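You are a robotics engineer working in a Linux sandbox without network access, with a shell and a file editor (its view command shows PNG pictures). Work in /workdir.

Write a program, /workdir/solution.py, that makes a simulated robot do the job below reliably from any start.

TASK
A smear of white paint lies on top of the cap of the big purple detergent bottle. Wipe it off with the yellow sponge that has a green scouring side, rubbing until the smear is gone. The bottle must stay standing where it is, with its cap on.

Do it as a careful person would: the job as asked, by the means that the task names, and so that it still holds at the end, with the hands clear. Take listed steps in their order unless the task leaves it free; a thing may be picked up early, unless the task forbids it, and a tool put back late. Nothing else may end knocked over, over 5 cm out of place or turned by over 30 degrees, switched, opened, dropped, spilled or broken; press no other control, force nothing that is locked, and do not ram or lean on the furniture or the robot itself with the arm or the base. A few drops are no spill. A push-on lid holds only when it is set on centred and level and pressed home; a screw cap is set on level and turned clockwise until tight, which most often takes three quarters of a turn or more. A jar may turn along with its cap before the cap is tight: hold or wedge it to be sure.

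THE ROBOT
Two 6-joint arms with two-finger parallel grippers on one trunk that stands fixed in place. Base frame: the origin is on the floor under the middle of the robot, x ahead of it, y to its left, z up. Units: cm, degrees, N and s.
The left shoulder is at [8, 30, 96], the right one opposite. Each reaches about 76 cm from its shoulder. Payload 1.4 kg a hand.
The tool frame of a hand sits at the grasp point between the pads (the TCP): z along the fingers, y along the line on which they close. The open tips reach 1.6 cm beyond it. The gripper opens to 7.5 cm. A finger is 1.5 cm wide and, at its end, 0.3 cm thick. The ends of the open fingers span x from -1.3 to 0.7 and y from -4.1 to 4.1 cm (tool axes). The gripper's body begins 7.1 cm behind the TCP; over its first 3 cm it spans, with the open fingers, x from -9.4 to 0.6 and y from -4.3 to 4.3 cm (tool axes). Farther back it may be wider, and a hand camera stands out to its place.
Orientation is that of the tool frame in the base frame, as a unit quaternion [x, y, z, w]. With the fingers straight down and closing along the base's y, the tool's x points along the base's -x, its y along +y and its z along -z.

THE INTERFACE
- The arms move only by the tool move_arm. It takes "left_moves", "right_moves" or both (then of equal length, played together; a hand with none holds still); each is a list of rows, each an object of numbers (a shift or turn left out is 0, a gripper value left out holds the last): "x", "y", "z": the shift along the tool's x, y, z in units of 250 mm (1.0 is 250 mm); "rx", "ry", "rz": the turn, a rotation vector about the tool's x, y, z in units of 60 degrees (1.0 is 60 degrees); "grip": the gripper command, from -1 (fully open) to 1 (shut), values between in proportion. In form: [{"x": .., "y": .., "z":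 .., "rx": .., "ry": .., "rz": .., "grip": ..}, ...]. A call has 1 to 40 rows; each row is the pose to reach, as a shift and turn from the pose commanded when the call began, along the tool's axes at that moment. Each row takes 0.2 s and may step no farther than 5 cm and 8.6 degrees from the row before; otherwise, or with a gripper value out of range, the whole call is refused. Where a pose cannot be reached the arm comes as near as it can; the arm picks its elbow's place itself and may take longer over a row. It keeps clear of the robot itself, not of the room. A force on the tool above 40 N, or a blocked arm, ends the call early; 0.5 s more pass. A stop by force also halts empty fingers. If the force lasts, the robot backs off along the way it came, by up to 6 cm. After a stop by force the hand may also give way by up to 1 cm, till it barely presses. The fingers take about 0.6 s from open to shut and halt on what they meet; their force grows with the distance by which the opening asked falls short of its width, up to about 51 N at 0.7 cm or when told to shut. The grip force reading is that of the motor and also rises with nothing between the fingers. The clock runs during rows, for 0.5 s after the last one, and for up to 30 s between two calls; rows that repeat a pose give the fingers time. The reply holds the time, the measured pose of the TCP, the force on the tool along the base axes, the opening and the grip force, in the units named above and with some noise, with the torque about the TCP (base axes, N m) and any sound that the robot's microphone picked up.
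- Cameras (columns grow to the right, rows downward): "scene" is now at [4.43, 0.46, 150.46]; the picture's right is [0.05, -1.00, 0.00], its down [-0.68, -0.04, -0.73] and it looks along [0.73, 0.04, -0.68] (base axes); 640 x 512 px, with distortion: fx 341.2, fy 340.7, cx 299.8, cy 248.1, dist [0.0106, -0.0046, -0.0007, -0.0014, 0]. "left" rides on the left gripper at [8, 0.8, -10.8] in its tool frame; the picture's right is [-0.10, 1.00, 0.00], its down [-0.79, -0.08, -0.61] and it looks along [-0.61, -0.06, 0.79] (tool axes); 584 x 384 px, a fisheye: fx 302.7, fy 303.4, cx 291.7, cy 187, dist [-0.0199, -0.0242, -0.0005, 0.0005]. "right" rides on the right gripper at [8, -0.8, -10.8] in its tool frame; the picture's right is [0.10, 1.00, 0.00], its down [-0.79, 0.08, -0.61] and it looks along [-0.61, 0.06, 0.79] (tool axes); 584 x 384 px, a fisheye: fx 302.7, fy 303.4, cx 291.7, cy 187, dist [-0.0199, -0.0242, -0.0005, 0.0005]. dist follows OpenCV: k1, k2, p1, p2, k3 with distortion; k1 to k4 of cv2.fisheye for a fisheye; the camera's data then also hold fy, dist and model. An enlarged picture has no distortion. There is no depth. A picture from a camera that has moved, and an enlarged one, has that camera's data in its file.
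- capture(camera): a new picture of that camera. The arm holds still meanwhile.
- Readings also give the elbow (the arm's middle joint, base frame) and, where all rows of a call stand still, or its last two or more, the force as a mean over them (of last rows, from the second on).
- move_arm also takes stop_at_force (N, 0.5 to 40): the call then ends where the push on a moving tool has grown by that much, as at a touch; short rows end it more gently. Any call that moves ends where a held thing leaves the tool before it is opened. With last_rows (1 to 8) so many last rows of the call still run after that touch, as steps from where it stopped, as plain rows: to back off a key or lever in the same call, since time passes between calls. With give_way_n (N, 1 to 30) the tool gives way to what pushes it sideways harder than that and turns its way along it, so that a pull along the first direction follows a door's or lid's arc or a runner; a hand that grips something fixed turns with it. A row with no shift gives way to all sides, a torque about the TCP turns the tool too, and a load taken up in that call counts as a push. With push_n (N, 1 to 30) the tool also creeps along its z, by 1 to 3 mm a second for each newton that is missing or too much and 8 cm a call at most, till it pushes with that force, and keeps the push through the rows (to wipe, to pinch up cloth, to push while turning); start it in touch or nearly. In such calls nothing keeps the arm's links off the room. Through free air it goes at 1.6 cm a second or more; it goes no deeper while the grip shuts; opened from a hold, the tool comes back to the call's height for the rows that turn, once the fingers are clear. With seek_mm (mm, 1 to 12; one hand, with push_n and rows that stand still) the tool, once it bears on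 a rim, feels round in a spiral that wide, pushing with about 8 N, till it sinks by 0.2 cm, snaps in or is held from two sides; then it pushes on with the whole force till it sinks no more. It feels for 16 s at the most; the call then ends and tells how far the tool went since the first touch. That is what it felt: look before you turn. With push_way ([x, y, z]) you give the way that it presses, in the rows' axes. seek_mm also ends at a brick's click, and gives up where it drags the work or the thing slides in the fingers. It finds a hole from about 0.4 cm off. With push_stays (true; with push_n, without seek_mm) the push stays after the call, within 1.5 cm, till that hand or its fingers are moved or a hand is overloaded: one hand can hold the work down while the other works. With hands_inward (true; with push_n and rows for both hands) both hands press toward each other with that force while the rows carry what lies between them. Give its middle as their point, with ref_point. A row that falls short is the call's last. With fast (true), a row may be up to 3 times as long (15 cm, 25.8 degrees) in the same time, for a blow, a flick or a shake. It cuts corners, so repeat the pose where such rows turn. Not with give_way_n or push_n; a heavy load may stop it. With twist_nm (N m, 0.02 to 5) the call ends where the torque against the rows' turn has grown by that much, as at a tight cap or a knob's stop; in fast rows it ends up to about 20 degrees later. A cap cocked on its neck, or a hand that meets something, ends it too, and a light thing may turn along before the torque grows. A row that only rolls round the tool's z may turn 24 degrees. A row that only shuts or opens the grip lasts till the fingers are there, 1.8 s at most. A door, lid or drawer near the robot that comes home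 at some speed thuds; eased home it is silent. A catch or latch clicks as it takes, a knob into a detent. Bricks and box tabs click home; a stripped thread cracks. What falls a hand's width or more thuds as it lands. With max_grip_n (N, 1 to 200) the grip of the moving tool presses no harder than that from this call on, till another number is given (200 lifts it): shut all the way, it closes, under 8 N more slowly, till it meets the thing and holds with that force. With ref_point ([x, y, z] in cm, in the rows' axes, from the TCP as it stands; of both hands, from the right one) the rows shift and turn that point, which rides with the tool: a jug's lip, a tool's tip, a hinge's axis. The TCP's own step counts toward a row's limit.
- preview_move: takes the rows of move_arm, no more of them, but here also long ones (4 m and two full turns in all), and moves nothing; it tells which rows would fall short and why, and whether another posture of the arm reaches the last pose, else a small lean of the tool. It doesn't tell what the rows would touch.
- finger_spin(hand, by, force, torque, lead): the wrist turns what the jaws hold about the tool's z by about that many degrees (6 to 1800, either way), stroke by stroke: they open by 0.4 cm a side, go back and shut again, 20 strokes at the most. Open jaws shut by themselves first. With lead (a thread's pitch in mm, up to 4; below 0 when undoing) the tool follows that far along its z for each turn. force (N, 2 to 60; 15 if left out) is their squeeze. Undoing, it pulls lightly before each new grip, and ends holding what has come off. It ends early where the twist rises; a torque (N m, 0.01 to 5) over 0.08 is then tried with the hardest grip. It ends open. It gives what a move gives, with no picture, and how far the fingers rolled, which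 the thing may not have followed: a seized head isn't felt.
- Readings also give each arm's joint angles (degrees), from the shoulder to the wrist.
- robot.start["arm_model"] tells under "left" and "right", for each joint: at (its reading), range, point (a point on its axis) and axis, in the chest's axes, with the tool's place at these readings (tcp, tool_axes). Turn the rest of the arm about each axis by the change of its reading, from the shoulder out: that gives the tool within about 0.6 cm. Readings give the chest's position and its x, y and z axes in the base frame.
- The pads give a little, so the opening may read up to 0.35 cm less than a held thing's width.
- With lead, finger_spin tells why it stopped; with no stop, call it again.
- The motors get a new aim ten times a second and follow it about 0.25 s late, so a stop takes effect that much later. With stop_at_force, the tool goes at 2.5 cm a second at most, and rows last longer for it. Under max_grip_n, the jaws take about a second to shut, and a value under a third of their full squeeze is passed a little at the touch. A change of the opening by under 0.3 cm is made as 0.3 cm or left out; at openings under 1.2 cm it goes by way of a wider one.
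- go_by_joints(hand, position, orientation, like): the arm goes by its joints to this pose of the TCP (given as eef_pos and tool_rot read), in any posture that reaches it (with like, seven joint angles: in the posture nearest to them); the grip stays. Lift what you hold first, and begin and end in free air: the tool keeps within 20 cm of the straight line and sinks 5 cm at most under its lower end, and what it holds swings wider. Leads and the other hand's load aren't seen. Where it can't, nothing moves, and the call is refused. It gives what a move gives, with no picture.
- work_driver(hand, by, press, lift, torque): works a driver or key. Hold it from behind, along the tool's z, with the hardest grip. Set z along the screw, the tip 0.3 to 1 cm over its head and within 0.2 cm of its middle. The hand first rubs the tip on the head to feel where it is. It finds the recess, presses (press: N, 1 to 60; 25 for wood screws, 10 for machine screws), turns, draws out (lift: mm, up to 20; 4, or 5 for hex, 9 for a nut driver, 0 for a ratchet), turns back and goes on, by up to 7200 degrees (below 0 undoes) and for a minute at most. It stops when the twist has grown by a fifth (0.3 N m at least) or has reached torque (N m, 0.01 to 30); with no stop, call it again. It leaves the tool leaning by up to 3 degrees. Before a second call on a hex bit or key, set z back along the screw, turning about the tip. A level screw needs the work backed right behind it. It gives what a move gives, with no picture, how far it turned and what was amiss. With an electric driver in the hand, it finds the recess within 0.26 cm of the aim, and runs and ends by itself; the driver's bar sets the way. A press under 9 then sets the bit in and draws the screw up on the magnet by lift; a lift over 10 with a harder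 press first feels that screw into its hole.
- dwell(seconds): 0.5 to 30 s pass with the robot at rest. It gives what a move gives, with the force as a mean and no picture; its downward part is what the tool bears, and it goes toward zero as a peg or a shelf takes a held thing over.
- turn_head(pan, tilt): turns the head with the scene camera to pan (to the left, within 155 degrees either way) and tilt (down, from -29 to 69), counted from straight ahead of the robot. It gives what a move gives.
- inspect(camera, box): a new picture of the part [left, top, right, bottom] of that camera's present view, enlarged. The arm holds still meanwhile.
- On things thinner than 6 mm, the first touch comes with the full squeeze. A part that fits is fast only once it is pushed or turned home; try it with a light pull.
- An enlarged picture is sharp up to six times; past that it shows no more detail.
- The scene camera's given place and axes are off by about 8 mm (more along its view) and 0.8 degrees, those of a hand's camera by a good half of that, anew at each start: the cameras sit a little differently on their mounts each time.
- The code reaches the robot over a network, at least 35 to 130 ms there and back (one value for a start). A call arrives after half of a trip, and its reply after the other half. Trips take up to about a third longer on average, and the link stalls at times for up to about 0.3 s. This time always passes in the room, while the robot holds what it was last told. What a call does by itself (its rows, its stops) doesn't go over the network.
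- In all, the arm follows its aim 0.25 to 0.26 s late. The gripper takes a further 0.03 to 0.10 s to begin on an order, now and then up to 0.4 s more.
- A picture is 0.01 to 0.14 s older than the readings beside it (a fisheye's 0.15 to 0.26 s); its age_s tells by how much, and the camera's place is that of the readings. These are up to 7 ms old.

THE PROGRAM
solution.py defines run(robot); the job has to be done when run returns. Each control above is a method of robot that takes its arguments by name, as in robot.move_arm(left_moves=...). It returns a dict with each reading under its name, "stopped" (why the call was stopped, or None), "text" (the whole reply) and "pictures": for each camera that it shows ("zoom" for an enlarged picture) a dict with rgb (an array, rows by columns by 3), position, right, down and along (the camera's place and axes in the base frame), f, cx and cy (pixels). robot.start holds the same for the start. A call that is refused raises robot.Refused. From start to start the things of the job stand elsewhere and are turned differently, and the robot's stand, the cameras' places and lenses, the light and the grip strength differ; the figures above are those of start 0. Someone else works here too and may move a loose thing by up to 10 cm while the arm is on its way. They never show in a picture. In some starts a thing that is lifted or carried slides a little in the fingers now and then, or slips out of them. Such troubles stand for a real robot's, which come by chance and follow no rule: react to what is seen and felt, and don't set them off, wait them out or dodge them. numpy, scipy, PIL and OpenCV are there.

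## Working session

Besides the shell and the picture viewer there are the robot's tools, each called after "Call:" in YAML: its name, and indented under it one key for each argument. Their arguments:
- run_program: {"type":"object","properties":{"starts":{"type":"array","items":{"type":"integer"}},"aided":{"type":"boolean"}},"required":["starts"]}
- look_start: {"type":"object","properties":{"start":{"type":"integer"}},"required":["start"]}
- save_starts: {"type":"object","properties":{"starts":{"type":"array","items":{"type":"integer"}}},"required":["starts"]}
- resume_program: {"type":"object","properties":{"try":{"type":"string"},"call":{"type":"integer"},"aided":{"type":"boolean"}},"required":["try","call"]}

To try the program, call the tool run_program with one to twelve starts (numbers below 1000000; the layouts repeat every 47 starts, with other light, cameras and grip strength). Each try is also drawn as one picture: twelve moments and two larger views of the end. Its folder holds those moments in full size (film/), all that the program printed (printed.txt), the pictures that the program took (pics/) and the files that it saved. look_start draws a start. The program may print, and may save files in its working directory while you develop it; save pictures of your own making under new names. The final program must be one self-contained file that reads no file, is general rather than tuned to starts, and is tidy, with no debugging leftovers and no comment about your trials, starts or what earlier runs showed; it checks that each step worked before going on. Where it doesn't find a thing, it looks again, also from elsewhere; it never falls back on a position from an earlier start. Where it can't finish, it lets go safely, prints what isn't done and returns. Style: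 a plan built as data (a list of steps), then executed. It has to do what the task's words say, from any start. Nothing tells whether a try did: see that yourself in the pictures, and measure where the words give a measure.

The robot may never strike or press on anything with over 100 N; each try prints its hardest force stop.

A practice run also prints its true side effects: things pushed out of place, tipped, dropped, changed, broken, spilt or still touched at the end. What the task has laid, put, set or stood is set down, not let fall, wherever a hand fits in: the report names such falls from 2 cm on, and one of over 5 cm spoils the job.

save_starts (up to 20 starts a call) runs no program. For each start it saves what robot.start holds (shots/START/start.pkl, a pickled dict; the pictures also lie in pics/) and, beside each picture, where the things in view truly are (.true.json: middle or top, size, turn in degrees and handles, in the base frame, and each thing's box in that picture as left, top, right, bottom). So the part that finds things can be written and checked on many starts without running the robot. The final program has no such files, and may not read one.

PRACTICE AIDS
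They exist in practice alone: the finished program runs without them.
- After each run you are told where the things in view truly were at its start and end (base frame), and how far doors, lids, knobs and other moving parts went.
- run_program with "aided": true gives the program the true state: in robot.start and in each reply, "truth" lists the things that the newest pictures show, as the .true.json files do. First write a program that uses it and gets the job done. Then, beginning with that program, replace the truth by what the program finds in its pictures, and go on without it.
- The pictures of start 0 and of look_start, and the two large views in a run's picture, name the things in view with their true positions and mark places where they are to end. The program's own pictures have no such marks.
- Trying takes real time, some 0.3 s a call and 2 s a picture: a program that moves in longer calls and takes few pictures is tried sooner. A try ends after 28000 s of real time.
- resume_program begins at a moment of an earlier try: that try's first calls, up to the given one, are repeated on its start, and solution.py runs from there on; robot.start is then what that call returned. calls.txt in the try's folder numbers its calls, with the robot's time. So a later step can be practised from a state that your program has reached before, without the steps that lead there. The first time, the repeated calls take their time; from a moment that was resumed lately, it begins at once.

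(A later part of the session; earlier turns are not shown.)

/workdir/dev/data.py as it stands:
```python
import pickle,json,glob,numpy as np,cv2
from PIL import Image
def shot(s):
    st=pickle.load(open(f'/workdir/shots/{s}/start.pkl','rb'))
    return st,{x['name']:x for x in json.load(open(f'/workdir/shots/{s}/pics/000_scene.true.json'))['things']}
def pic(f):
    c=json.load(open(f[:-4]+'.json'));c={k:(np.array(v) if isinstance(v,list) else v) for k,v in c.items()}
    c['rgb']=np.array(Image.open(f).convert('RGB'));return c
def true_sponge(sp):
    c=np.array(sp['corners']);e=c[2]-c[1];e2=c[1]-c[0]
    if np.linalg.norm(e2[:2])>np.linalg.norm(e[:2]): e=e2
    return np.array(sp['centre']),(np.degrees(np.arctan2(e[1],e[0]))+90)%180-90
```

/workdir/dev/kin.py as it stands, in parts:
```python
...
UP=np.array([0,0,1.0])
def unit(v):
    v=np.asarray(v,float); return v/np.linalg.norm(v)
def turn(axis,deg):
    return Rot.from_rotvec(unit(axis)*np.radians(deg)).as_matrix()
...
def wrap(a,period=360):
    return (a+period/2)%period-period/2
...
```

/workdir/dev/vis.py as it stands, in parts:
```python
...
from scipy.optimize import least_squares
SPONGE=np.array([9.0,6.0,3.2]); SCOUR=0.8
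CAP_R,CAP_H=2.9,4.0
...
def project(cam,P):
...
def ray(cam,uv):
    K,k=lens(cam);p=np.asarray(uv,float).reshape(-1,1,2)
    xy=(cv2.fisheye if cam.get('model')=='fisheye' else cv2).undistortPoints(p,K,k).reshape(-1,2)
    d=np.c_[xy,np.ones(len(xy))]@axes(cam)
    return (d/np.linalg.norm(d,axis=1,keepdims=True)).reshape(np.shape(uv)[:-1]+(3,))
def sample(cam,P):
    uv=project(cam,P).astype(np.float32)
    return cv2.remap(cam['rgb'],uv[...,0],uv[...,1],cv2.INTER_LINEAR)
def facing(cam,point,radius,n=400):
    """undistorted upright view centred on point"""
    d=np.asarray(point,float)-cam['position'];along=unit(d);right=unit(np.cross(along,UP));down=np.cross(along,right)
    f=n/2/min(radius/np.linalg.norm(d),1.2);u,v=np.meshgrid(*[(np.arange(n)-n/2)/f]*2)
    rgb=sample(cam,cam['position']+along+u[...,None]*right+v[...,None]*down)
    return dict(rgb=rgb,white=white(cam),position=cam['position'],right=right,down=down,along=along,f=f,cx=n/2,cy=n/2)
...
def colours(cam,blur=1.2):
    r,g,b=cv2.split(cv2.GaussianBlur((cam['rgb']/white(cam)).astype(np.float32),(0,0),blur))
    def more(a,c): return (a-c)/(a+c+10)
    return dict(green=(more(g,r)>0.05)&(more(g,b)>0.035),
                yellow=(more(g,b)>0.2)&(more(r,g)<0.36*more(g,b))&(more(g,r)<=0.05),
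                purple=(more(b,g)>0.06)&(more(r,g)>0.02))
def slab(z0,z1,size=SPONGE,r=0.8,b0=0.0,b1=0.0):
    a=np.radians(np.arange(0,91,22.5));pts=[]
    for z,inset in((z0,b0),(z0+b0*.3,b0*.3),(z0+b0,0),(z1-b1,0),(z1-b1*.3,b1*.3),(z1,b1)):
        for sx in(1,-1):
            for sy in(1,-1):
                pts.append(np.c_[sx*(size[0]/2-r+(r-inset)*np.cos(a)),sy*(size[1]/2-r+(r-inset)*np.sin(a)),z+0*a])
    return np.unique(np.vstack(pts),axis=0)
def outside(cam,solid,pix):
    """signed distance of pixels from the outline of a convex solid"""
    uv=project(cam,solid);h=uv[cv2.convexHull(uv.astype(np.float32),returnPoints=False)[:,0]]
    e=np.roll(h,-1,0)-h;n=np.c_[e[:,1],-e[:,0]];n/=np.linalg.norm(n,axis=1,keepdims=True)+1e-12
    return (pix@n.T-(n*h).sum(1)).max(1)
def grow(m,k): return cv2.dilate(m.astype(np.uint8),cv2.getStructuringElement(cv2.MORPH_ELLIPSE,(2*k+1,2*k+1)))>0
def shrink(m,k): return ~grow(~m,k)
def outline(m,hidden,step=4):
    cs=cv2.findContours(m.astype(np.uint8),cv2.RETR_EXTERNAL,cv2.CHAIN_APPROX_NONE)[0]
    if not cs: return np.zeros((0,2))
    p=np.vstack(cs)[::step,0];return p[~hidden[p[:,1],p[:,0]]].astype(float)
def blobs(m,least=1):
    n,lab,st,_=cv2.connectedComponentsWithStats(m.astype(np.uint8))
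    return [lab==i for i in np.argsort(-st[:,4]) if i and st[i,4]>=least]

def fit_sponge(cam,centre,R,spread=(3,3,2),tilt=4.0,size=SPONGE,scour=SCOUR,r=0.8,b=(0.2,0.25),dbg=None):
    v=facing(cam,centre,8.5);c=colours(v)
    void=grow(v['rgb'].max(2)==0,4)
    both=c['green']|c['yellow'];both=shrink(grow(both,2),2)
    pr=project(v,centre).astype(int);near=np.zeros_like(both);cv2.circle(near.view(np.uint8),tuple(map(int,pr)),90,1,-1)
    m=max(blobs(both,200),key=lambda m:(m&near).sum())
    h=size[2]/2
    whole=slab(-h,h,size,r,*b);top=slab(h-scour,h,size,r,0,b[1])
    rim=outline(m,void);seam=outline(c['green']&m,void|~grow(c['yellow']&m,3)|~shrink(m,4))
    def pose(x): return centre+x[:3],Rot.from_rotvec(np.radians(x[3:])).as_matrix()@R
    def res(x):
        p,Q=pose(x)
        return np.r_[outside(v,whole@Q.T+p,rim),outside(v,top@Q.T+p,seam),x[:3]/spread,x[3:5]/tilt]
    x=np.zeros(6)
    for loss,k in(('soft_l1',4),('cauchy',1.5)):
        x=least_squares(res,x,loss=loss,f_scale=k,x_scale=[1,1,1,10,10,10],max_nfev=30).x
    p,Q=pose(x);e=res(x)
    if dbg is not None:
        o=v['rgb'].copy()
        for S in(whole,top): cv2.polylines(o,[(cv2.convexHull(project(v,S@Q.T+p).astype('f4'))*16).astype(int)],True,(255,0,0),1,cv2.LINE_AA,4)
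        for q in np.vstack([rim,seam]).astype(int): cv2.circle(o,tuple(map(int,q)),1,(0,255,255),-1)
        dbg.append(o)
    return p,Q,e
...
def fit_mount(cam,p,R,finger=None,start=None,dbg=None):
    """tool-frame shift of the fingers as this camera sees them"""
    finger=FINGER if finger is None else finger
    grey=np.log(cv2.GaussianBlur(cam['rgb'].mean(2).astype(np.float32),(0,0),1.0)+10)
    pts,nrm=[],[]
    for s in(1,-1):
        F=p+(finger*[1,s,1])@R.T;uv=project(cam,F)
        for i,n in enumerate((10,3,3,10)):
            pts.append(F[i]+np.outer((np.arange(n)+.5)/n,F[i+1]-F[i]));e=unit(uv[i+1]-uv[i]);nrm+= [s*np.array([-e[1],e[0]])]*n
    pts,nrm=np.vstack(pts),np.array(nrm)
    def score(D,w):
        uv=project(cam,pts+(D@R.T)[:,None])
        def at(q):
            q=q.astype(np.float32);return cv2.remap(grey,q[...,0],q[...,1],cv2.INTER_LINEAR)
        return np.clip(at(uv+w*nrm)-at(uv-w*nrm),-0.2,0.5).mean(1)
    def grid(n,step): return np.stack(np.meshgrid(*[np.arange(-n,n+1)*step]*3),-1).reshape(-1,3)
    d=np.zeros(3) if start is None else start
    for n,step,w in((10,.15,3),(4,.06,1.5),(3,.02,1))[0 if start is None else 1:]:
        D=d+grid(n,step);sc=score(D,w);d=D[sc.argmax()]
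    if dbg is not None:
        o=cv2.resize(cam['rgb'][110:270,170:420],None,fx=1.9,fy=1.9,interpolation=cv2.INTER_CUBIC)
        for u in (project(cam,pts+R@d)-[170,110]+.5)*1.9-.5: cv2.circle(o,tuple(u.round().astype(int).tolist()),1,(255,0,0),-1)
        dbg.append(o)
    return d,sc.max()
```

Call:
run_program:
  starts: [0,1,3,4,5,6,7,8,9,10,11,12]
  aided: true

```text
start 0: the program ran to its end; ended at 0 s after 3 calls; force stops 0; side effects: sponge was laid on the spill, not wiped over it; picture: runs/009_start0/film.png
truly, at the start (base frame, cm): sponge middle [53.5, 18.3, 91.6]; canvas patch middle [61.7, -27.7, 90.1], its own corners [[69.5, -36.0, 90.7], [70.0, -20.4, 90.1], [54.3, -19.7, 90.2], [53.8, -35.4, 90.1]], 100% lying open; laundry detergent middle [60.0, -5.0, 104.1], turned 90.0 degrees; acrylic paints drawer middle [63.9, -50.5, 70.3], slid to 0.0 (shut 0.0, open 35.0); dye bottle middle [59.0, 18.8, 56.2], turned -92.0 degrees; mixing dish middle [76.0, 7.0, 91.0], turned 90.0 degrees; lid middle [60.0, -5.0, 116.6], turned 90.0 degrees; teaspoon middle [80.0, -13.0, 90.7], turned 90.0 degrees
truly, at the end (base frame, cm): sponge middle [53.5, 18.3, 91.6]; canvas patch middle [61.7, -27.7, 90.1], its own corners [[69.5, -36.0, 90.7], [70.0, -20.4, 90.1], [54.3, -19.7, 90.2], [53.8, -35.4, 90.1]], 100% lying open; laundry detergent middle [60.0, -5.0, 104.1], turned 90.0 degrees; acrylic paints drawer middle [63.9, -50.5, 70.3], slid to 0.0 (shut 0.0, open 35.0); dye bottle middle [59.0, 18.8, 56.2], turned -92.0 degrees; mixing dish middle [76.0, 7.0, 91.0], turned 90.0 degrees; lid middle [60.0, -5.0, 116.6], turned 90.0 degrees; teaspoon middle [80.0, -13.0, 90.7], turned 90.0 degrees
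truly, parts that move: acrylic paints drawer slides from 0 (shut) to 350 (open) mm: 0 at the start, 0 to 0 on the way, 0 at the end

start 1: the program ran to its end; ended at 0 s after 3 calls; force stops 0; side effects: sponge was laid on the spill, not wiped over it; picture: runs/009_start1/film.png
truly, at the start (base frame, cm): sponge middle [62.2, 10.7, 91.6]; canvas patch middle [56.7, -37.7, 90.1], its own corners [[64.5, -46.0, 90.7], [65.0, -30.4, 90.1], [49.3, -29.7, 90.2], [48.8, -45.4, 90.1]], 100% lying open; laundry detergent middle [55.0, -15.0, 104.1], turned 90.0 degrees; lid middle [55.0, -15.0, 116.6], turned 90.0 degrees
truly, at the end (base frame, cm): sponge middle [62.2, 10.7, 91.6]; canvas patch middle [56.7, -37.7, 90.1], its own corners [[64.5, -46.0, 90.7], [65.0, -30.4, 90.1], [49.3, -29.7, 90.2], [48.8, -45.4, 90.1]], 100% lying open; laundry detergent middle [55.0, -15.0, 104.1], turned 90.0 degrees; lid middle [55.0, -15.0, 116.6], turned 90.0 degrees

start 3: the program ran to its end; ended at 0 s after 3 calls; force stops 0; side effects: sponge was laid on the spill, not wiped over it; picture: runs/009_start3/film.png
truly, at the start (base frame, cm): sponge middle [50.8, 15.8, 91.6]; canvas patch middle [61.7, -32.7, 90.1], its own corners [[69.5, -41.0, 90.7], [70.0, -25.4, 90.1], [54.3, -24.7, 90.2], [53.8, -40.4, 90.1]], 100% lying open; laundry detergent middle [60.0, -10.0, 104.1], turned 90.0 degrees; acrylic paints drawer middle [63.9, -55.5, 70.3], slid to 0.0 (shut 0.0, open 35.0); lid middle [60.0, -10.0, 116.6], turned 90.0 degrees; dye bottle middle [59.0, 13.8, 56.2], turned -92.0 degrees; teaspoon middle [80.0, -18.0, 90.7], turned 90.0 degrees
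truly, at the end (base frame, cm): sponge middle [50.8, 15.8, 91.6]; canvas patch middle [61.7, -32.7, 90.1], its own corners [[69.5, -41.0, 90.7], [70.0, -25.4, 90.1], [54.3, -24.7, 90.2], [53.8, -40.4, 90.1]], 100% lying open; laundry detergent middle [60.0, -10.0, 104.1], turned 90.0 degrees; acrylic paints drawer middle [63.9, -55.5, 70.3], slid to 0.0 (shut 0.0, open 35.0); lid middle [60.0, -10.0, 116.6], turned 90.0 degrees; dye bottle middle [59.0, 13.8, 56.2], turned -92.0 degrees; teaspoon middle [80.0, -18.0, 90.7], turned 90.0 degrees
truly, parts that move: acrylic paints drawer slides from 0 (shut) to 350 (open) mm: 0 at the start, 0 to 0 on the way, 0 at the end

start 4: the program ran to its end; ended at 0 s after 3 calls; force stops 0; side effects: sponge was laid on the spill, not wiped over it; picture: runs/009_start4/film.png
truly, at the start (base frame, cm): sponge middle [48.8, 6.6, 91.6]; canvas patch middle [56.7, -32.7, 90.1], its own corners [[64.5, -41.0, 90.7], [65.0, -25.4, 90.1], [49.3, -24.7, 90.2], [48.8, -40.4, 90.1]], 100% lying open; laundry detergent middle [55.0, -10.0, 104.1], turned 90.0 degrees; dye bottle middle [54.0, 13.8, 56.2], turned -92.0 degrees; mixing dish middle [71.0, 2.0, 91.0], turned 90.0 degrees; acrylic paints drawer middle [58.9, -55.5, 70.3], slid to 0.0 (shut 0.0, open 35.0); lid middle [55.0, -10.0, 116.6], turned 90.0 degrees
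truly, at the end (base frame, cm): sponge middle [48.8, 6.6, 91.6]; canvas patch middle [56.7, -32.7, 90.1], its own corners [[64.5, -41.0, 90.7], [65.0, -25.4, 90.1], [49.3, -24.7, 90.2], [48.8, -40.4, 90.1]], 100% lying open; laundry detergent middle [55.0, -10.0, 104.1], turned 90.0 degrees; dye bottle middle [54.0, 13.8, 56.2], turned -92.0 degrees; mixing dish middle [71.0, 2.0, 91.0], turned 90.0 degrees; acrylic paints drawer middle [58.9, -55.5, 70.3], slid to 0.0 (shut 0.0, open 35.0); lid middle [55.0, -10.0, 116.6], turned 90.0 degrees
truly, parts that move: acrylic paints drawer slides from 0 (shut) to 350 (open) mm: 0 at the start, 0 to 0 on the way, 0 at the end

start 5: the program ran to its end; ended at 0 s after 3 calls; force stops 0; side effects: sponge was laid on the spill, not wiped over it; picture: runs/009_start5/film.png
truly, at the start (base frame, cm): sponge middle [63.4, 10.4, 91.6]; canvas patch middle [66.7, -32.7, 90.1], its own corners [[74.5, -41.0, 90.7], [75.0, -25.4, 90.1], [59.3, -24.7, 90.2], [58.8, -40.4, 90.1]], 100% lying open; laundry detergent middle [65.0, -10.0, 104.1], turned 90.0 degrees; acrylic paints drawer middle [68.9, -55.5, 70.3], slid to 0.0 (shut 0.0, open 35.0); lid middle [65.0, -10.0, 116.6], turned 90.0 degrees
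truly, at the end (base frame, cm): sponge middle [63.4, 10.4, 91.6]; canvas patch middle [66.7, -32.7, 90.1], its own corners [[74.5, -41.0, 90.7], [75.0, -25.4, 90.1], [59.3, -24.7, 90.2], [58.8, -40.4, 90.1]], 100% lying open; laundry detergent middle [65.0, -10.0, 104.1], turned 90.0 degrees; acrylic paints drawer middle [68.9, -55.5, 70.3], slid to 0.0 (shut 0.0, open 35.0); lid middle [65.0, -10.0, 116.6], turned 90.0 degrees
truly, parts that move: acrylic paints drawer slides from 0 (shut) to 350 (open) mm: 0 at the start, 0 to 0 on the way, 0 at the end

start 6: the program ran to its end; ended at 0 s after 3 calls; force stops 0; side effects: sponge was laid on the spill, not wiped over it; picture: runs/009_start6/film.png
truly, at the start (base frame, cm): sponge middle [52.5, 18.2, 91.6]; canvas patch middle [61.7, -27.7, 90.1], its own corners [[69.5, -36.0, 90.7], [70.0, -20.4, 90.1], [54.3, -19.7, 90.2], [53.8, -35.4, 90.1]], 100% lying open; laundry detergent middle [60.0, -5.0, 104.1], turned 90.0 degrees; acrylic paints drawer middle [63.9, -50.5, 70.3], slid to 0.0 (shut 0.0, open 35.0); dye bottle middle [59.0, 18.8, 56.2], turned -92.0 degrees; mixing dish middle [76.0, 7.0, 91.0], turned 90.0 degrees; lid middle [60.0, -5.0, 116.6], turned 90.0 degrees; teaspoon middle [80.0, -13.0, 90.7], turned 90.0 degrees
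truly, at the end (base frame, cm): sponge middle [52.5, 18.2, 91.6]; canvas patch middle [61.7, -27.7, 90.1], its own corners [[69.5, -36.0, 90.7], [70.0, -20.4, 90.1], [54.3, -19.7, 90.2], [53.8, -35.4, 90.1]], 100% lying open; laundry detergent middle [60.0, -5.0, 104.1], turned 90.0 degrees; acrylic paints drawer middle [63.9, -50.5, 70.3], slid to 0.0 (shut 0.0, open 35.0); dye bottle middle [59.0, 18.8, 56.2], turned -92.0 degrees; mixing dish middle [76.0, 7.0, 91.0], turned 90.0 degrees; lid middle [60.0, -5.0, 116.6], turned 90.0 degrees; teaspoon middle [80.0, -13.0, 90.7], turned 90.0 degrees
truly, parts that move: acrylic paints drawer slides from 0 (shut) to 350 (open) mm: 0 at the start, 0 to 0 on the way, 0 at the end

start 7: the program ran to its end; ended at 0 s after 3 calls; force stops 0; side effects: sponge was laid on the spill, not wiped over it; picture: runs/009_start7/film.png
truly, at the start (base frame, cm): sponge middle [54.7, 9.8, 91.6]; canvas patch middle [56.7, -32.7, 90.1], its own corners [[64.5, -41.0, 90.7], [65.0, -25.4, 90.1], [49.3, -24.7, 90.2], [48.8, -40.4, 90.1]], 100% lying open; laundry detergent middle [55.0, -10.0, 104.1], turned 90.0 degrees; dye bottle middle [54.0, 13.8, 56.2], turned -92.0 degrees; mixing dish middle [71.0, 2.0, 91.0], turned 90.0 degrees; acrylic paints drawer middle [58.9, -55.5, 70.3], slid to 0.0 (shut 0.0, open 35.0); lid middle [55.0, -10.0, 116.6], turned 90.0 degrees
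truly, at the end (base frame, cm): sponge middle [54.7, 9.8, 91.6]; canvas patch middle [56.7, -32.7, 90.1], its own corners [[64.5, -41.0, 90.7], [65.0, -25.4, 90.1], [49.3, -24.7, 90.2], [48.8, -40.4, 90.1]], 100% lying open; laundry detergent middle [55.0, -10.0, 104.1], turned 90.0 degrees; dye bottle middle [54.0, 13.8, 56.2], turned -92.0 degrees; mixing dish middle [71.0, 2.0, 91.0], turned 90.0 degrees; acrylic paints drawer middle [58.9, -55.5, 70.3], slid to 0.0 (shut 0.0, open 35.0); lid middle [55.0, -10.0, 116.6], turned 90.0 degrees
truly, parts that move: acrylic paints drawer slides from 0 (shut) to 350 (open) mm: 0 at the start, 0 to 0 on the way, 0 at the end

start 8: the program ran to its end; ended at 0 s after 3 calls; force stops 0; side effects: sponge was laid on the spill, not wiped over it; picture: runs/009_start8/film.png
truly, at the start (base frame, cm): sponge middle [67.3, 16.4, 91.6]; canvas patch middle [66.7, -27.7, 90.1], its own corners [[74.5, -36.0, 90.7], [75.0, -20.4, 90.1], [59.3, -19.7, 90.2], [58.8, -35.4, 90.1]], 100% lying open; laundry detergent middle [65.0, -5.0, 104.1], turned 90.0 degrees; acrylic paints drawer middle [68.9, -50.5, 70.3], slid to 0.0 (shut 0.0, open 35.0)
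truly, at the end (base frame, cm): sponge middle [67.3, 16.4, 91.6]; canvas patch middle [66.7, -27.7, 90.1], its own corners [[74.5, -36.0, 90.7], [75.0, -20.4, 90.1], [59.3, -19.7, 90.2], [58.8, -35.4, 90.1]], 100% lying open; laundry detergent middle [65.0, -5.0, 104.1], turned 90.0 degrees; acrylic paints drawer middle [68.9, -50.5, 70.3], slid to 0.0 (shut 0.0, open 35.0)
truly, parts that move: acrylic paints drawer slides from 0 (shut) to 350 (open) mm: 0 at the start, 0 to 0 on the way, 0 at the end

start 9: the program ran to its end; ended at 0 s after 3 calls; force stops 0; side effects: sponge was laid on the spill, not wiped over it; picture: runs/009_start9/film.png
truly, at the start (base frame, cm): sponge middle [62.2, 14.4, 91.6]; canvas patch middle [61.7, -27.7, 90.1], its own corners [[69.5, -36.0, 90.7], [70.0, -20.4, 90.1], [54.3, -19.7, 90.2], [53.8, -35.4, 90.1]], 100% lying open; laundry detergent middle [60.0, -5.0, 104.1], turned 90.0 degrees; acrylic paints drawer middle [63.9, -50.5, 70.3], slid to 0.0 (shut 0.0, open 35.0); dye bottle middle [59.0, 18.8, 56.2], turned -92.0 degrees; lid middle [60.0, -5.0, 116.6], turned 90.0 degrees; mixing dish middle [76.0, 7.0, 91.0], turned 90.0 degrees; teaspoon middle [80.0, -13.0, 90.7], turned 90.0 degrees
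truly, at the end (base frame, cm): sponge middle [62.2, 14.4, 91.6]; canvas patch middle [61.7, -27.7, 90.1], its own corners [[69.5, -36.0, 90.7], [70.0, -20.4, 90.1], [54.3, -19.7, 90.2], [53.8, -35.4, 90.1]], 100% lying open; laundry detergent middle [60.0, -5.0, 104.1], turned 90.0 degrees; acrylic paints drawer middle [63.9, -50.5, 70.3], slid to 0.0 (shut 0.0, open 35.0); dye bottle middle [59.0, 18.8, 56.2], turned -92.0 degrees; lid middle [60.0, -5.0, 116.6], turned 90.0 degrees; mixing dish middle [76.0, 7.0, 91.0], turned 90.0 degrees; teaspoon middle [80.0, -13.0, 90.7], turned 90.0 degrees
truly, parts that move: acrylic paints drawer slides from 0 (shut) to 350 (open) mm: 0 at the start, 0 to 0 on the way, 0 at the end

start 10: the program ran to its end; ended at 0 s after 3 calls; force stops 0; side effects: sponge was laid on the spill, not wiped over it; picture: runs/009_start10/film.png
truly, at the start (base frame, cm): sponge middle [51.6, 16.1, 91.6]; canvas patch middle [61.7, -32.7, 90.1], its own corners [[69.5, -41.0, 90.7], [70.0, -25.4, 90.1], [54.3, -24.7, 90.2], [53.8, -40.4, 90.1]], 100% lying open; laundry detergent middle [60.0, -10.0, 104.1], turned 90.0 degrees; acrylic paints drawer middle [63.9, -55.5, 70.3], slid to 0.0 (shut 0.0, open 35.0); lid middle [60.0, -10.0, 116.6], turned 90.0 degrees; dye bottle middle [59.0, 13.8, 56.2], turned -92.0 degrees; teaspoon middle [80.0, -18.0, 90.7], turned 90.0 degrees
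truly, at the end (base frame, cm): sponge middle [51.6, 16.1, 91.6]; canvas patch middle [61.7, -32.7, 90.1], its own corners [[69.5, -41.0, 90.7], [70.0, -25.4, 90.1], [54.3, -24.7, 90.2], [53.8, -40.4, 90.1]], 100% lying open; laundry detergent middle [60.0, -10.0, 104.1], turned 90.0 degrees; acrylic paints drawer middle [63.9, -55.5, 70.3], slid to 0.0 (shut 0.0, open 35.0); lid middle [60.0, -10.0, 116.6], turned 90.0 degrees; dye bottle middle [59.0, 13.8, 56.2], turned -92.0 degrees; teaspoon middle [80.0, -18.0, 90.7], turned 90.0 degrees
truly, parts that move: acrylic paints drawer slides from 0 (shut) to 350 (open) mm: 0 at the start, 0 to 0 on the way, 0 at the end

start 11: the program ran to its end; ended at 0 s after 3 calls; force stops 0; side effects: sponge was laid on the spill, not wiped over it; picture: runs/009_start11/film.png
truly, at the start (base frame, cm): sponge middle [50.3, 15.5, 91.6]; canvas patch middle [61.7, -32.7, 90.1], its own corners [[69.5, -41.0, 90.7], [70.0, -25.4, 90.1], [54.3, -24.7, 90.2], [53.8, -40.4, 90.1]], 100% lying open; laundry detergent middle [60.0, -10.0, 104.1], turned 90.0 degrees; acrylic paints drawer middle [63.9, -55.5, 70.3], slid to 0.0 (shut 0.0, open 35.0); lid middle [60.0, -10.0, 116.6], turned 90.0 degrees; dye bottle middle [59.0, 13.8, 56.2], turned -92.0 degrees; teaspoon middle [80.0, -18.0, 90.7], turned 90.0 degrees
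truly, at the end (base frame, cm): sponge middle [50.3, 15.5, 91.6]; canvas patch middle [61.7, -32.7, 90.1], its own corners [[69.5, -41.0, 90.7], [70.0, -25.4, 90.1], [54.3, -24.7, 90.2], [53.8, -40.4, 90.1]], 100% lying open; laundry detergent middle [60.0, -10.0, 104.1], turned 90.0 degrees; acrylic paints drawer middle [63.9, -55.5, 70.3], slid to 0.0 (shut 0.0, open 35.0); lid middle [60.0, -10.0, 116.6], turned 90.0 degrees; dye bottle middle [59.0, 13.8, 56.2], turned -92.0 degrees; teaspoon middle [80.0, -18.0, 90.7], turned 90.0 degrees
truly, parts that move: acrylic paints drawer slides from 0 (shut) to 350 (open) mm: 0 at the start, 0 to 0 on the way, 0 at the end

start 12: the program ran to its end; ended at 0 s after 3 calls; force stops 0; side effects: sponge was laid on the spill, not wiped over it; picture: runs/009_start12/film.png
truly, at the start (base frame, cm): sponge middle [67.2, 5.9, 91.6]; canvas patch middle [66.7, -32.7, 90.1], its own corners [[74.5, -41.0, 90.7], [75.0, -25.4, 90.1], [59.3, -24.7, 90.2], [58.8, -40.4, 90.1]], 100% lying open; laundry detergent middle [65.0, -10.0, 104.1], turned 90.0 degrees; acrylic paints drawer middle [68.9, -55.5, 70.3], slid to 0.0 (shut 0.0, open 35.0); lid middle [65.0, -10.0, 116.6], turned 90.0 degrees; dye bottle middle [64.0, 13.8, 56.2], turned -92.0 degrees
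truly, at the end (base frame, cm): sponge middle [67.2, 5.9, 91.6]; canvas patch middle [66.7, -32.7, 90.1], its own corners [[74.5, -41.0, 90.7], [75.0, -25.4, 90.1], [59.3, -24.7, 90.2], [58.8, -40.4, 90.1]], 100% lying open; laundry detergent middle [65.0, -10.0, 104.1], turned 90.0 degrees; acrylic paints drawer middle [68.9, -55.5, 70.3], slid to 0.0 (shut 0.0, open 35.0); lid middle [65.0, -10.0, 116.6], turned 90.0 degrees; dye bottle middle [64.0, 13.8, 56.2], turned -92.0 degrees
truly, parts that move: acrylic paints drawer slides from 0 (shut) to 350 (open) mm: 0 at the start, 0 to 0 on the way, 0 at the end
```

```bash
cd /workdir/dev; python3 - <<'E'
s=open('vis.py').read()
a=s.index('def fit_sponge');b=s.index('FINGER=')
s=s[:a]+s[b:]
import re
s=re.sub(r'FINGER=np.array.*\n','FINGER=np.array([[0.37,4.7,-1.0],[0.62,3.95,1.6],[0.47,3.75,1.6],[-0.43,3.75,1.55],[-2.18,3.75,-0.5]])\n',s)
s=s.replace('((10,.15,3)','((12,.15,3)').replace("SPONGE=np.array([9.0,6.0,3.2]); SCOUR=0.8","SPONGE=np.array([9.4,6.4,3.25]); SCOUR=0.83; COUNTER_Z=90.0; BOTTLE_H=28.6")
s+='''
HALF=SPONGE[2]/2
WHOLE=slab(-HALF,HALF,r=.75,b0=.15,b1=.25);GREEN=slab(HALF-SCOUR,HALF,r=.75,b1=.25);YELLOW=slab(-HALF,HALF-SCOUR,r=.75,b0=.15)
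RESTS={'green up':np.eye(3),'yellow up':turn([1,0,0],180),'on its side':turn([1,0,0],90),'on its end':turn([0,1,0],90)}
def on_plane(cam,uv,z):
    d=ray(cam,uv);return cam['position']+d*((z-cam['position'][2])/np.minimum(d[...,2:],-1e-3))
def fill(cam,solid):
    m=np.zeros(cam['rgb'].shape[:2],np.uint8)
    cv2.fillConvexPoly(m,cv2.convexHull(np.clip(project(cam,solid),-5e3,5e3).round().astype(np.int32)),1);return m>0
def green_in_front(cam,p,R): return (cam['position']-p)@R[:,2]>HALF-SCOUR
def likeness(v,c,m,p,R):
    whole=fill(v,WHOLE@R.T+p)&(v['rgb'].max(2)>0)
    g=fill(v,GREEN@R.T+p) if green_in_front(v,p,R) else ~fill(v,YELLOW@R.T+p)
    return (whole&m&(g==c['green'])).sum()/max((whole|m).sum(),1)
def sponge_mask(v,c):
    both=shrink(grow(c['green']|c['yellow'],2),2);n=len(both)
    core=np.hypot(*(np.indices(both.shape)-n/2))<n/4.5
    found=[b for b in blobs(both,n*n/400) if (b&core).any() and (b&c['yellow']).any()]
    return max(found,key=lambda b:(b&core).sum()) if found else None
def fit_sponge(cam,centre,R,spread=(3,3,2),tilt=4.0,swivel=90,from_below=False,dbg=None):
    v=facing(cam,centre,8.5);c=colours(v);m=sponge_mask(v,c)
    if m is None: return None
    void=grow(v['rgb'].max(2)==0,4)
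    foot=grow(m&~np.roll(m,-6,0)&np.roll(m,6,0)&np.roll(m,6,1)&np.roll(m,-6,1),6)|grow(m&~np.roll(m,-2,0)&c['yellow'],1) if from_below else False
    rim=outline(m,void|foot);seam=outline(c['green']&m,void|~grow(c['yellow']&m,3)|~shrink(m,4))
    if len(rim)<30: return None
    layer=GREEN if green_in_front(cam,centre,R) else YELLOW
    def pose(x): return centre+x[:3],Rot.from_rotvec(np.radians(x[3:])).as_matrix()@R
    def res(x):
        p,Q=pose(x)
        return np.r_[outside(v,WHOLE@Q.T+p,rim),outside(v,layer@Q.T+p,seam)]
    def cost(x,k):
        return np.r_[np.arcsinh(res(x)/k)*k,x[:3]/spread,x[3:]/[tilt,tilt,swivel]]
    x=np.zeros(6)
    for k in(5,0.6): x=least_squares(cost,x,args=(k,),x_scale=[1,1,1,10,10,10],max_nfev=25).x
    p,Q=pose(x);e=res(x)
    if dbg is not None:
        o=v['rgb'].copy()
        for S in(WHOLE,layer): cv2.polylines(o,[(cv2.convexHull(project(v,S@Q.T+p).astype('f4'))*16).astype(int)],True,(255,0,0),1,cv2.LINE_AA,4)
        for q in np.vstack([rim,seam]).astype(int): cv2.circle(o,tuple(map(int,q)),1,(0,255,255),-1)
        dbg.append(o)
    return p,Q,np.mean(abs(e)<3),likeness(v,c,m,p,Q)
def sponge_spots(cam):
    c=colours(cam,0.6);out=[]
    for m in blobs(shrink(grow(c['green']|c['yellow'],1),1),30)[:25]:
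        y,x=np.nonzero(m);p=on_plane(cam,[x.mean(),y.mean()],COUNTER_Z+2)
        area=m.sum()*((p-cam['position'])@cam['along']/cam['f'])**2
        share=c['yellow'][m].mean()
        if 12<area<130 and share>0.03 and 25<p[0]<100 and abs(p[1])<75: out.append((abs(np.log(area/60))+(share>0.97),p))
    return [p for _,p in sorted(out,key=lambda o:o[0])]
def guess_sponge(cam,point):
    v=facing(cam,point,9,120);c=colours(v,0.6);m=sponge_mask(v,c)
    if m is None: return None
    y,x=np.nonzero(m);best=(0,)
    for name,lie in RESTS.items():
        p=on_plane(v,[x.mean(),y.mean()],COUNTER_Z+abs(lie[2])@SPONGE/2)
        for yaw in range(0,180 if abs(lie[2,2])>.5 else 360,15):
            R=turn(UP,yaw)@lie;best=max(best,(likeness(v,c,m,p,R),name,p,R),key=lambda b:b[0])
    return best if best[0]>0.3 else None
def cap_solid(r=CAP_R,b=0.2):
    a=np.radians(np.arange(0,360,7.5))
    return np.vstack([np.c_[q*np.cos(a),q*np.sin(a),z+0*a] for q,z in((r-b,0),(r-.3*b,-.3*b),(r,-b),(r,-CAP_H))])
def bottle_spot(cam):
    for m in blobs(colours(cam,0.6)['purple'],800)[:1]:
        y,x=np.nonzero(m);d=ray(cam,np.c_[x,y]);top=np.argsort(-d[:,2])[:12]
        p=on_plane(cam,[x[top].mean(),y[top].mean()],COUNTER_Z+BOTTLE_H)
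        if y[top].min()>3: return p-2.5*unit((p-cam['position'])*[1,1,0])
def fit_cap(cam,top,spread=(3,3,2),tilt=4.0,r=CAP_R,dbg=None):
    v=facing(cam,top-UP,6.5);c=colours(v,1.6);found=blobs(shrink(grow(c['purple'],4),4),3000)
    if not found: return None
    m=found[0];solid=cap_solid(r);y,x=np.nonzero(m)
    high=y<y.min()+0.4*2*CAP_R*200/6.5;uv=project(v,solid+top)
    shift=np.array([(x[high].min()+x[high].max())/2,y.min()])-[uv[:,0].mean(),uv[:,1].min()]
    top=top+(shift[0]*v['right']+shift[1]*v['down'])*6.5/200*(spread[2]>1)
    rim=outline(m,grow(v['rgb'].max(2)==0,5),3)
    rim=rim[rim[:,1]<project(v,top-(1.6 if cam['position'][2]>top[2]+5 else 2.8)*UP)[1]]
    if len(rim)<30: return None
    def pose(x): return (solid@Rot.from_rotvec(np.radians([x[3],x[4],0])).as_matrix().T)+top+x[:3]
    def cost(x,k): return np.r_[np.arcsinh(outside(v,pose(x),rim)/k)*k,x[:3]/spread,x[3:]/tilt]
    x=np.zeros(5)
    for k in(5,0.6): x=least_squares(cost,x,args=(k,),x_scale=[1,1,1,10,10],max_nfev=25).x
    if dbg is not None:
        o=v['rgb'].copy();cv2.polylines(o,[(cv2.convexHull(project(v,pose(x)).astype('f4'))*16).astype(int)],True,(255,0,0),1,cv2.LINE_AA,4)
        for q in rim.astype(int): cv2.circle(o,tuple(map(int,q)),1,(0,255,255),-1)
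        dbg.append(o)
    return top+x[:3],np.mean(abs(outside(v,pose(x),rim))<3.5)
'''
open('vis.py','w').write(s)
E
cat > t4.py <<'E'
exec(open('kin.py').read()+open('vis.py').read())
from data import *
import time
np.set_printoptions(precision=2,suppress=True,linewidth=200)
es=[];eb=[];n=[]
for s in range(60):
    st,t=shot(s);cam=st['pictures']['scene'];C,a=true_sponge(t['sponge']);B=np.array(t['laundry detergent']['centre']);B[2]=118.6
    sp=sponge_spots(cam);n.append(len(sp));es.append(sp[0]-C if sp else [99]*3);eb.append(bottle_spot(cam)-B)
print(n,np.abs(es).max(0),np.abs(eb).max(0),np.mean(eb,0))
tiles=[];strips=[];Z=[];ZB=[]
for d in sorted(glob.glob('../runs/00[89]_*')):
    r=pickle.load(open(d+'/z_sponge.pkl','rb'));cam=r['pictures']['zoom'];s=int(d.split('start')[1]);t=shot(s)[1]
    C,a=true_sponge(t['sponge']);B=np.array(t['laundry detergent']['centre']);B[2]=118.6
    t0=time.time();g=guess_sponge(cam,C+[1,-1,0]);p,Q,q,l=fit_sponge(cam,g[2],g[3],spread=(9,9,9),tilt=1);p2=fit_sponge(cam,g[2],g[3],spread=(9,9,.02),tilt=1)[0]
    cam=pickle.load(open(d+'/z_cap.pkl','rb'))['pictures']['zoom']
    b,qb=fit_cap(cam,B+[1,1,0],spread=(9,9,9),tilt=1);b2,qb2=fit_cap(cam,B+[1,1,0],spread=(9,9,.02),tilt=1,dbg=tiles)
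    Z.append(p-C);ZB.append(b-B)
    print(s,g[1],'%.2f'%g[0],p-C,p2-C,'yaw %.1f q %.2f l %.2f'%(wrap(np.degrees(np.arctan2(Q[1,0],Q[0,0]))-a,180),q,l),'cap',b-B,b2-B,'%.2f %.2f %.1fs'%(qb,qb2,time.time()-t0))
    cam=pickle.load(open(d+'/z_edge.pkl','rb'))['pictures']['zoom']
    X,Y=np.meshgrid(np.arange(-5,-25,-.05),np.arange(24,0,-.2),indexing='ij');strips.append(sample(cam,np.stack([B[0]+X,B[1]+Y,90+0*X],-1)))
print(np.mean(Z,0),np.std(Z,0),np.mean(ZB,0),np.std(ZB,0))
top=np.hstack([cv2.resize(t,(240,240)) for t in tiles[:7]]);Image.fromarray(np.vstack([top,np.hstack(strips)])).save('m.jpg',quality=90)
E
python3 t4.py
```

```text
[1, 2, 1, 1, 1, 1, 1, 2, 1, 1, 1, 1, 1, 1, 1, 1, 1, 1, 1, 1, 1, 1, 1, 1, 1, 1, 1, 1, 1, 1, 1, 1, 1, 1, 1, 1, 1, 1, 1, 1, 1, 1, 1, 2, 1, 2, 1, 1, 1, 1, 2, 1, 1, 1, 1, 1, 1, 1, 1, 1] [3.61 1.99 0.4 ] [5.34 3.43 0.  ] [0.13 0.34 0.  ]
15 green up 0.88 [2.27 0.84 0.23] [2.45 0.85 0.04] yaw 0.9 q 1.00 l 0.99 cap [ 3.72 -0.02 -0.8 ] [ 2.25  0.44 -0.01] 1.00 0.84 0.4s
2 green up 0.94 [ 1.26 -1.5   0.11] [ 1.33 -1.48  0.03] yaw -0.5 q 1.00 l 0.99 cap [ 2.22 -1.68 -0.64] [ 1.07 -1.51 -0.01] 1.00 0.98 0.3s
0 green up 0.89 [-0.08  0.32 -0.86] [-0.8   0.1  -0.01] yaw 0.3 q 1.00 l 0.99 cap [ 1.91  0.11 -1.8 ] [-1.55  0.49 -0.  ] 1.00 0.94 0.4s
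1 green up 0.89 [-1.08  1.11 -0.53] [-1.57  0.99  0.  ] yaw 0.4 q 1.00 l 0.99 cap [ 0.37  0.32 -1.56] [-2.15  1.08 -0.  ] 1.00 1.00 0.3s
10 green up 0.83 [ 1.48  0.54 -1.12] [ 0.54  0.22 -0.02] yaw 0.4 q 1.00 l 0.99 cap [ 3.24  0.23 -2.24] [-1.17  0.82 -0.  ] 1.00 0.82 0.4s
11 green up 0.86 [ 0.45 -0.23 -0.88] [-0.22 -0.45 -0.  ] yaw 0.3 q 1.00 l 0.99 cap [ 1.89 -0.58 -1.61] [-1.22  0.07 -0.01] 1.00 0.86 0.4s
12 green up 0.94 [1.19 1.6  1.21] [2.44 1.85 0.05] yaw 0.2 q 1.00 l 0.99 cap [2.75 1.17 0.05] [2.84 1.16 0.  ] 1.00 1.00 0.4s
3 green up 0.88 [ 0.58  0.71 -0.61] [ 0.1   0.51 -0.  ] yaw -0.2 q 1.00 l 0.99 cap [ 2.07  0.5  -1.31] [-0.53  0.97 -0.01] 1.00 0.89 0.4s
4 green up 0.91 [ 0.4   0.13 -0.02] [0.37 0.12 0.02] yaw -0.0 q 1.00 l 0.99 cap [ 1.82 -0.18 -0.75] [ 0.42  0.12 -0.01] 1.00 0.88 0.3s
5 green up 0.90 [ 0.35 -0.21  0.96] [ 1.28 -0.08  0.06] yaw 1.0 q 1.00 l 0.99 cap [ 1.72 -0.58  0.28] [ 2.26 -0.69  0.01] 1.00 1.00 0.3s
6 green up 0.90 [ 0.09 -0.59  0.67] [ 0.59 -0.39  0.05] yaw -0.2 q 1.00 l 0.99 cap [ 1.56 -1.18 -0.52] [ 0.62 -1.04 -0.01] 1.00 0.96 0.4s
7 green up 0.86 [-0.07 -0.64 -0.93] [-0.81 -0.77 -0.03] yaw 0.5 q 1.00 l 0.99 cap [ 1.54 -1.01 -1.76] [-1.4  -0.22 -0.  ] 1.00 0.90 0.4s
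8 green up 0.90 [ 0.81  0.05 -1.06] [-0.31 -0.27 -0.  ] yaw 1.2 q 1.00 l 0.99 cap [ 2.74 -0.35 -1.97] [-1.32  0.23 -0.  ] 1.00 0.88 0.3s
9 green up 0.90 [ 1.75  0.69 -0.04] [1.69 0.67 0.02] yaw -1.1 q 1.00 l 0.99 cap [ 2.96  0.29 -0.93] [ 1.12  0.6  -0.01] 1.00 0.83 0.3s
[ 0.67  0.2  -0.2 ] [0.83 0.78 0.74] [ 2.18 -0.21 -1.11] [0.82 0.72 0.73]
```

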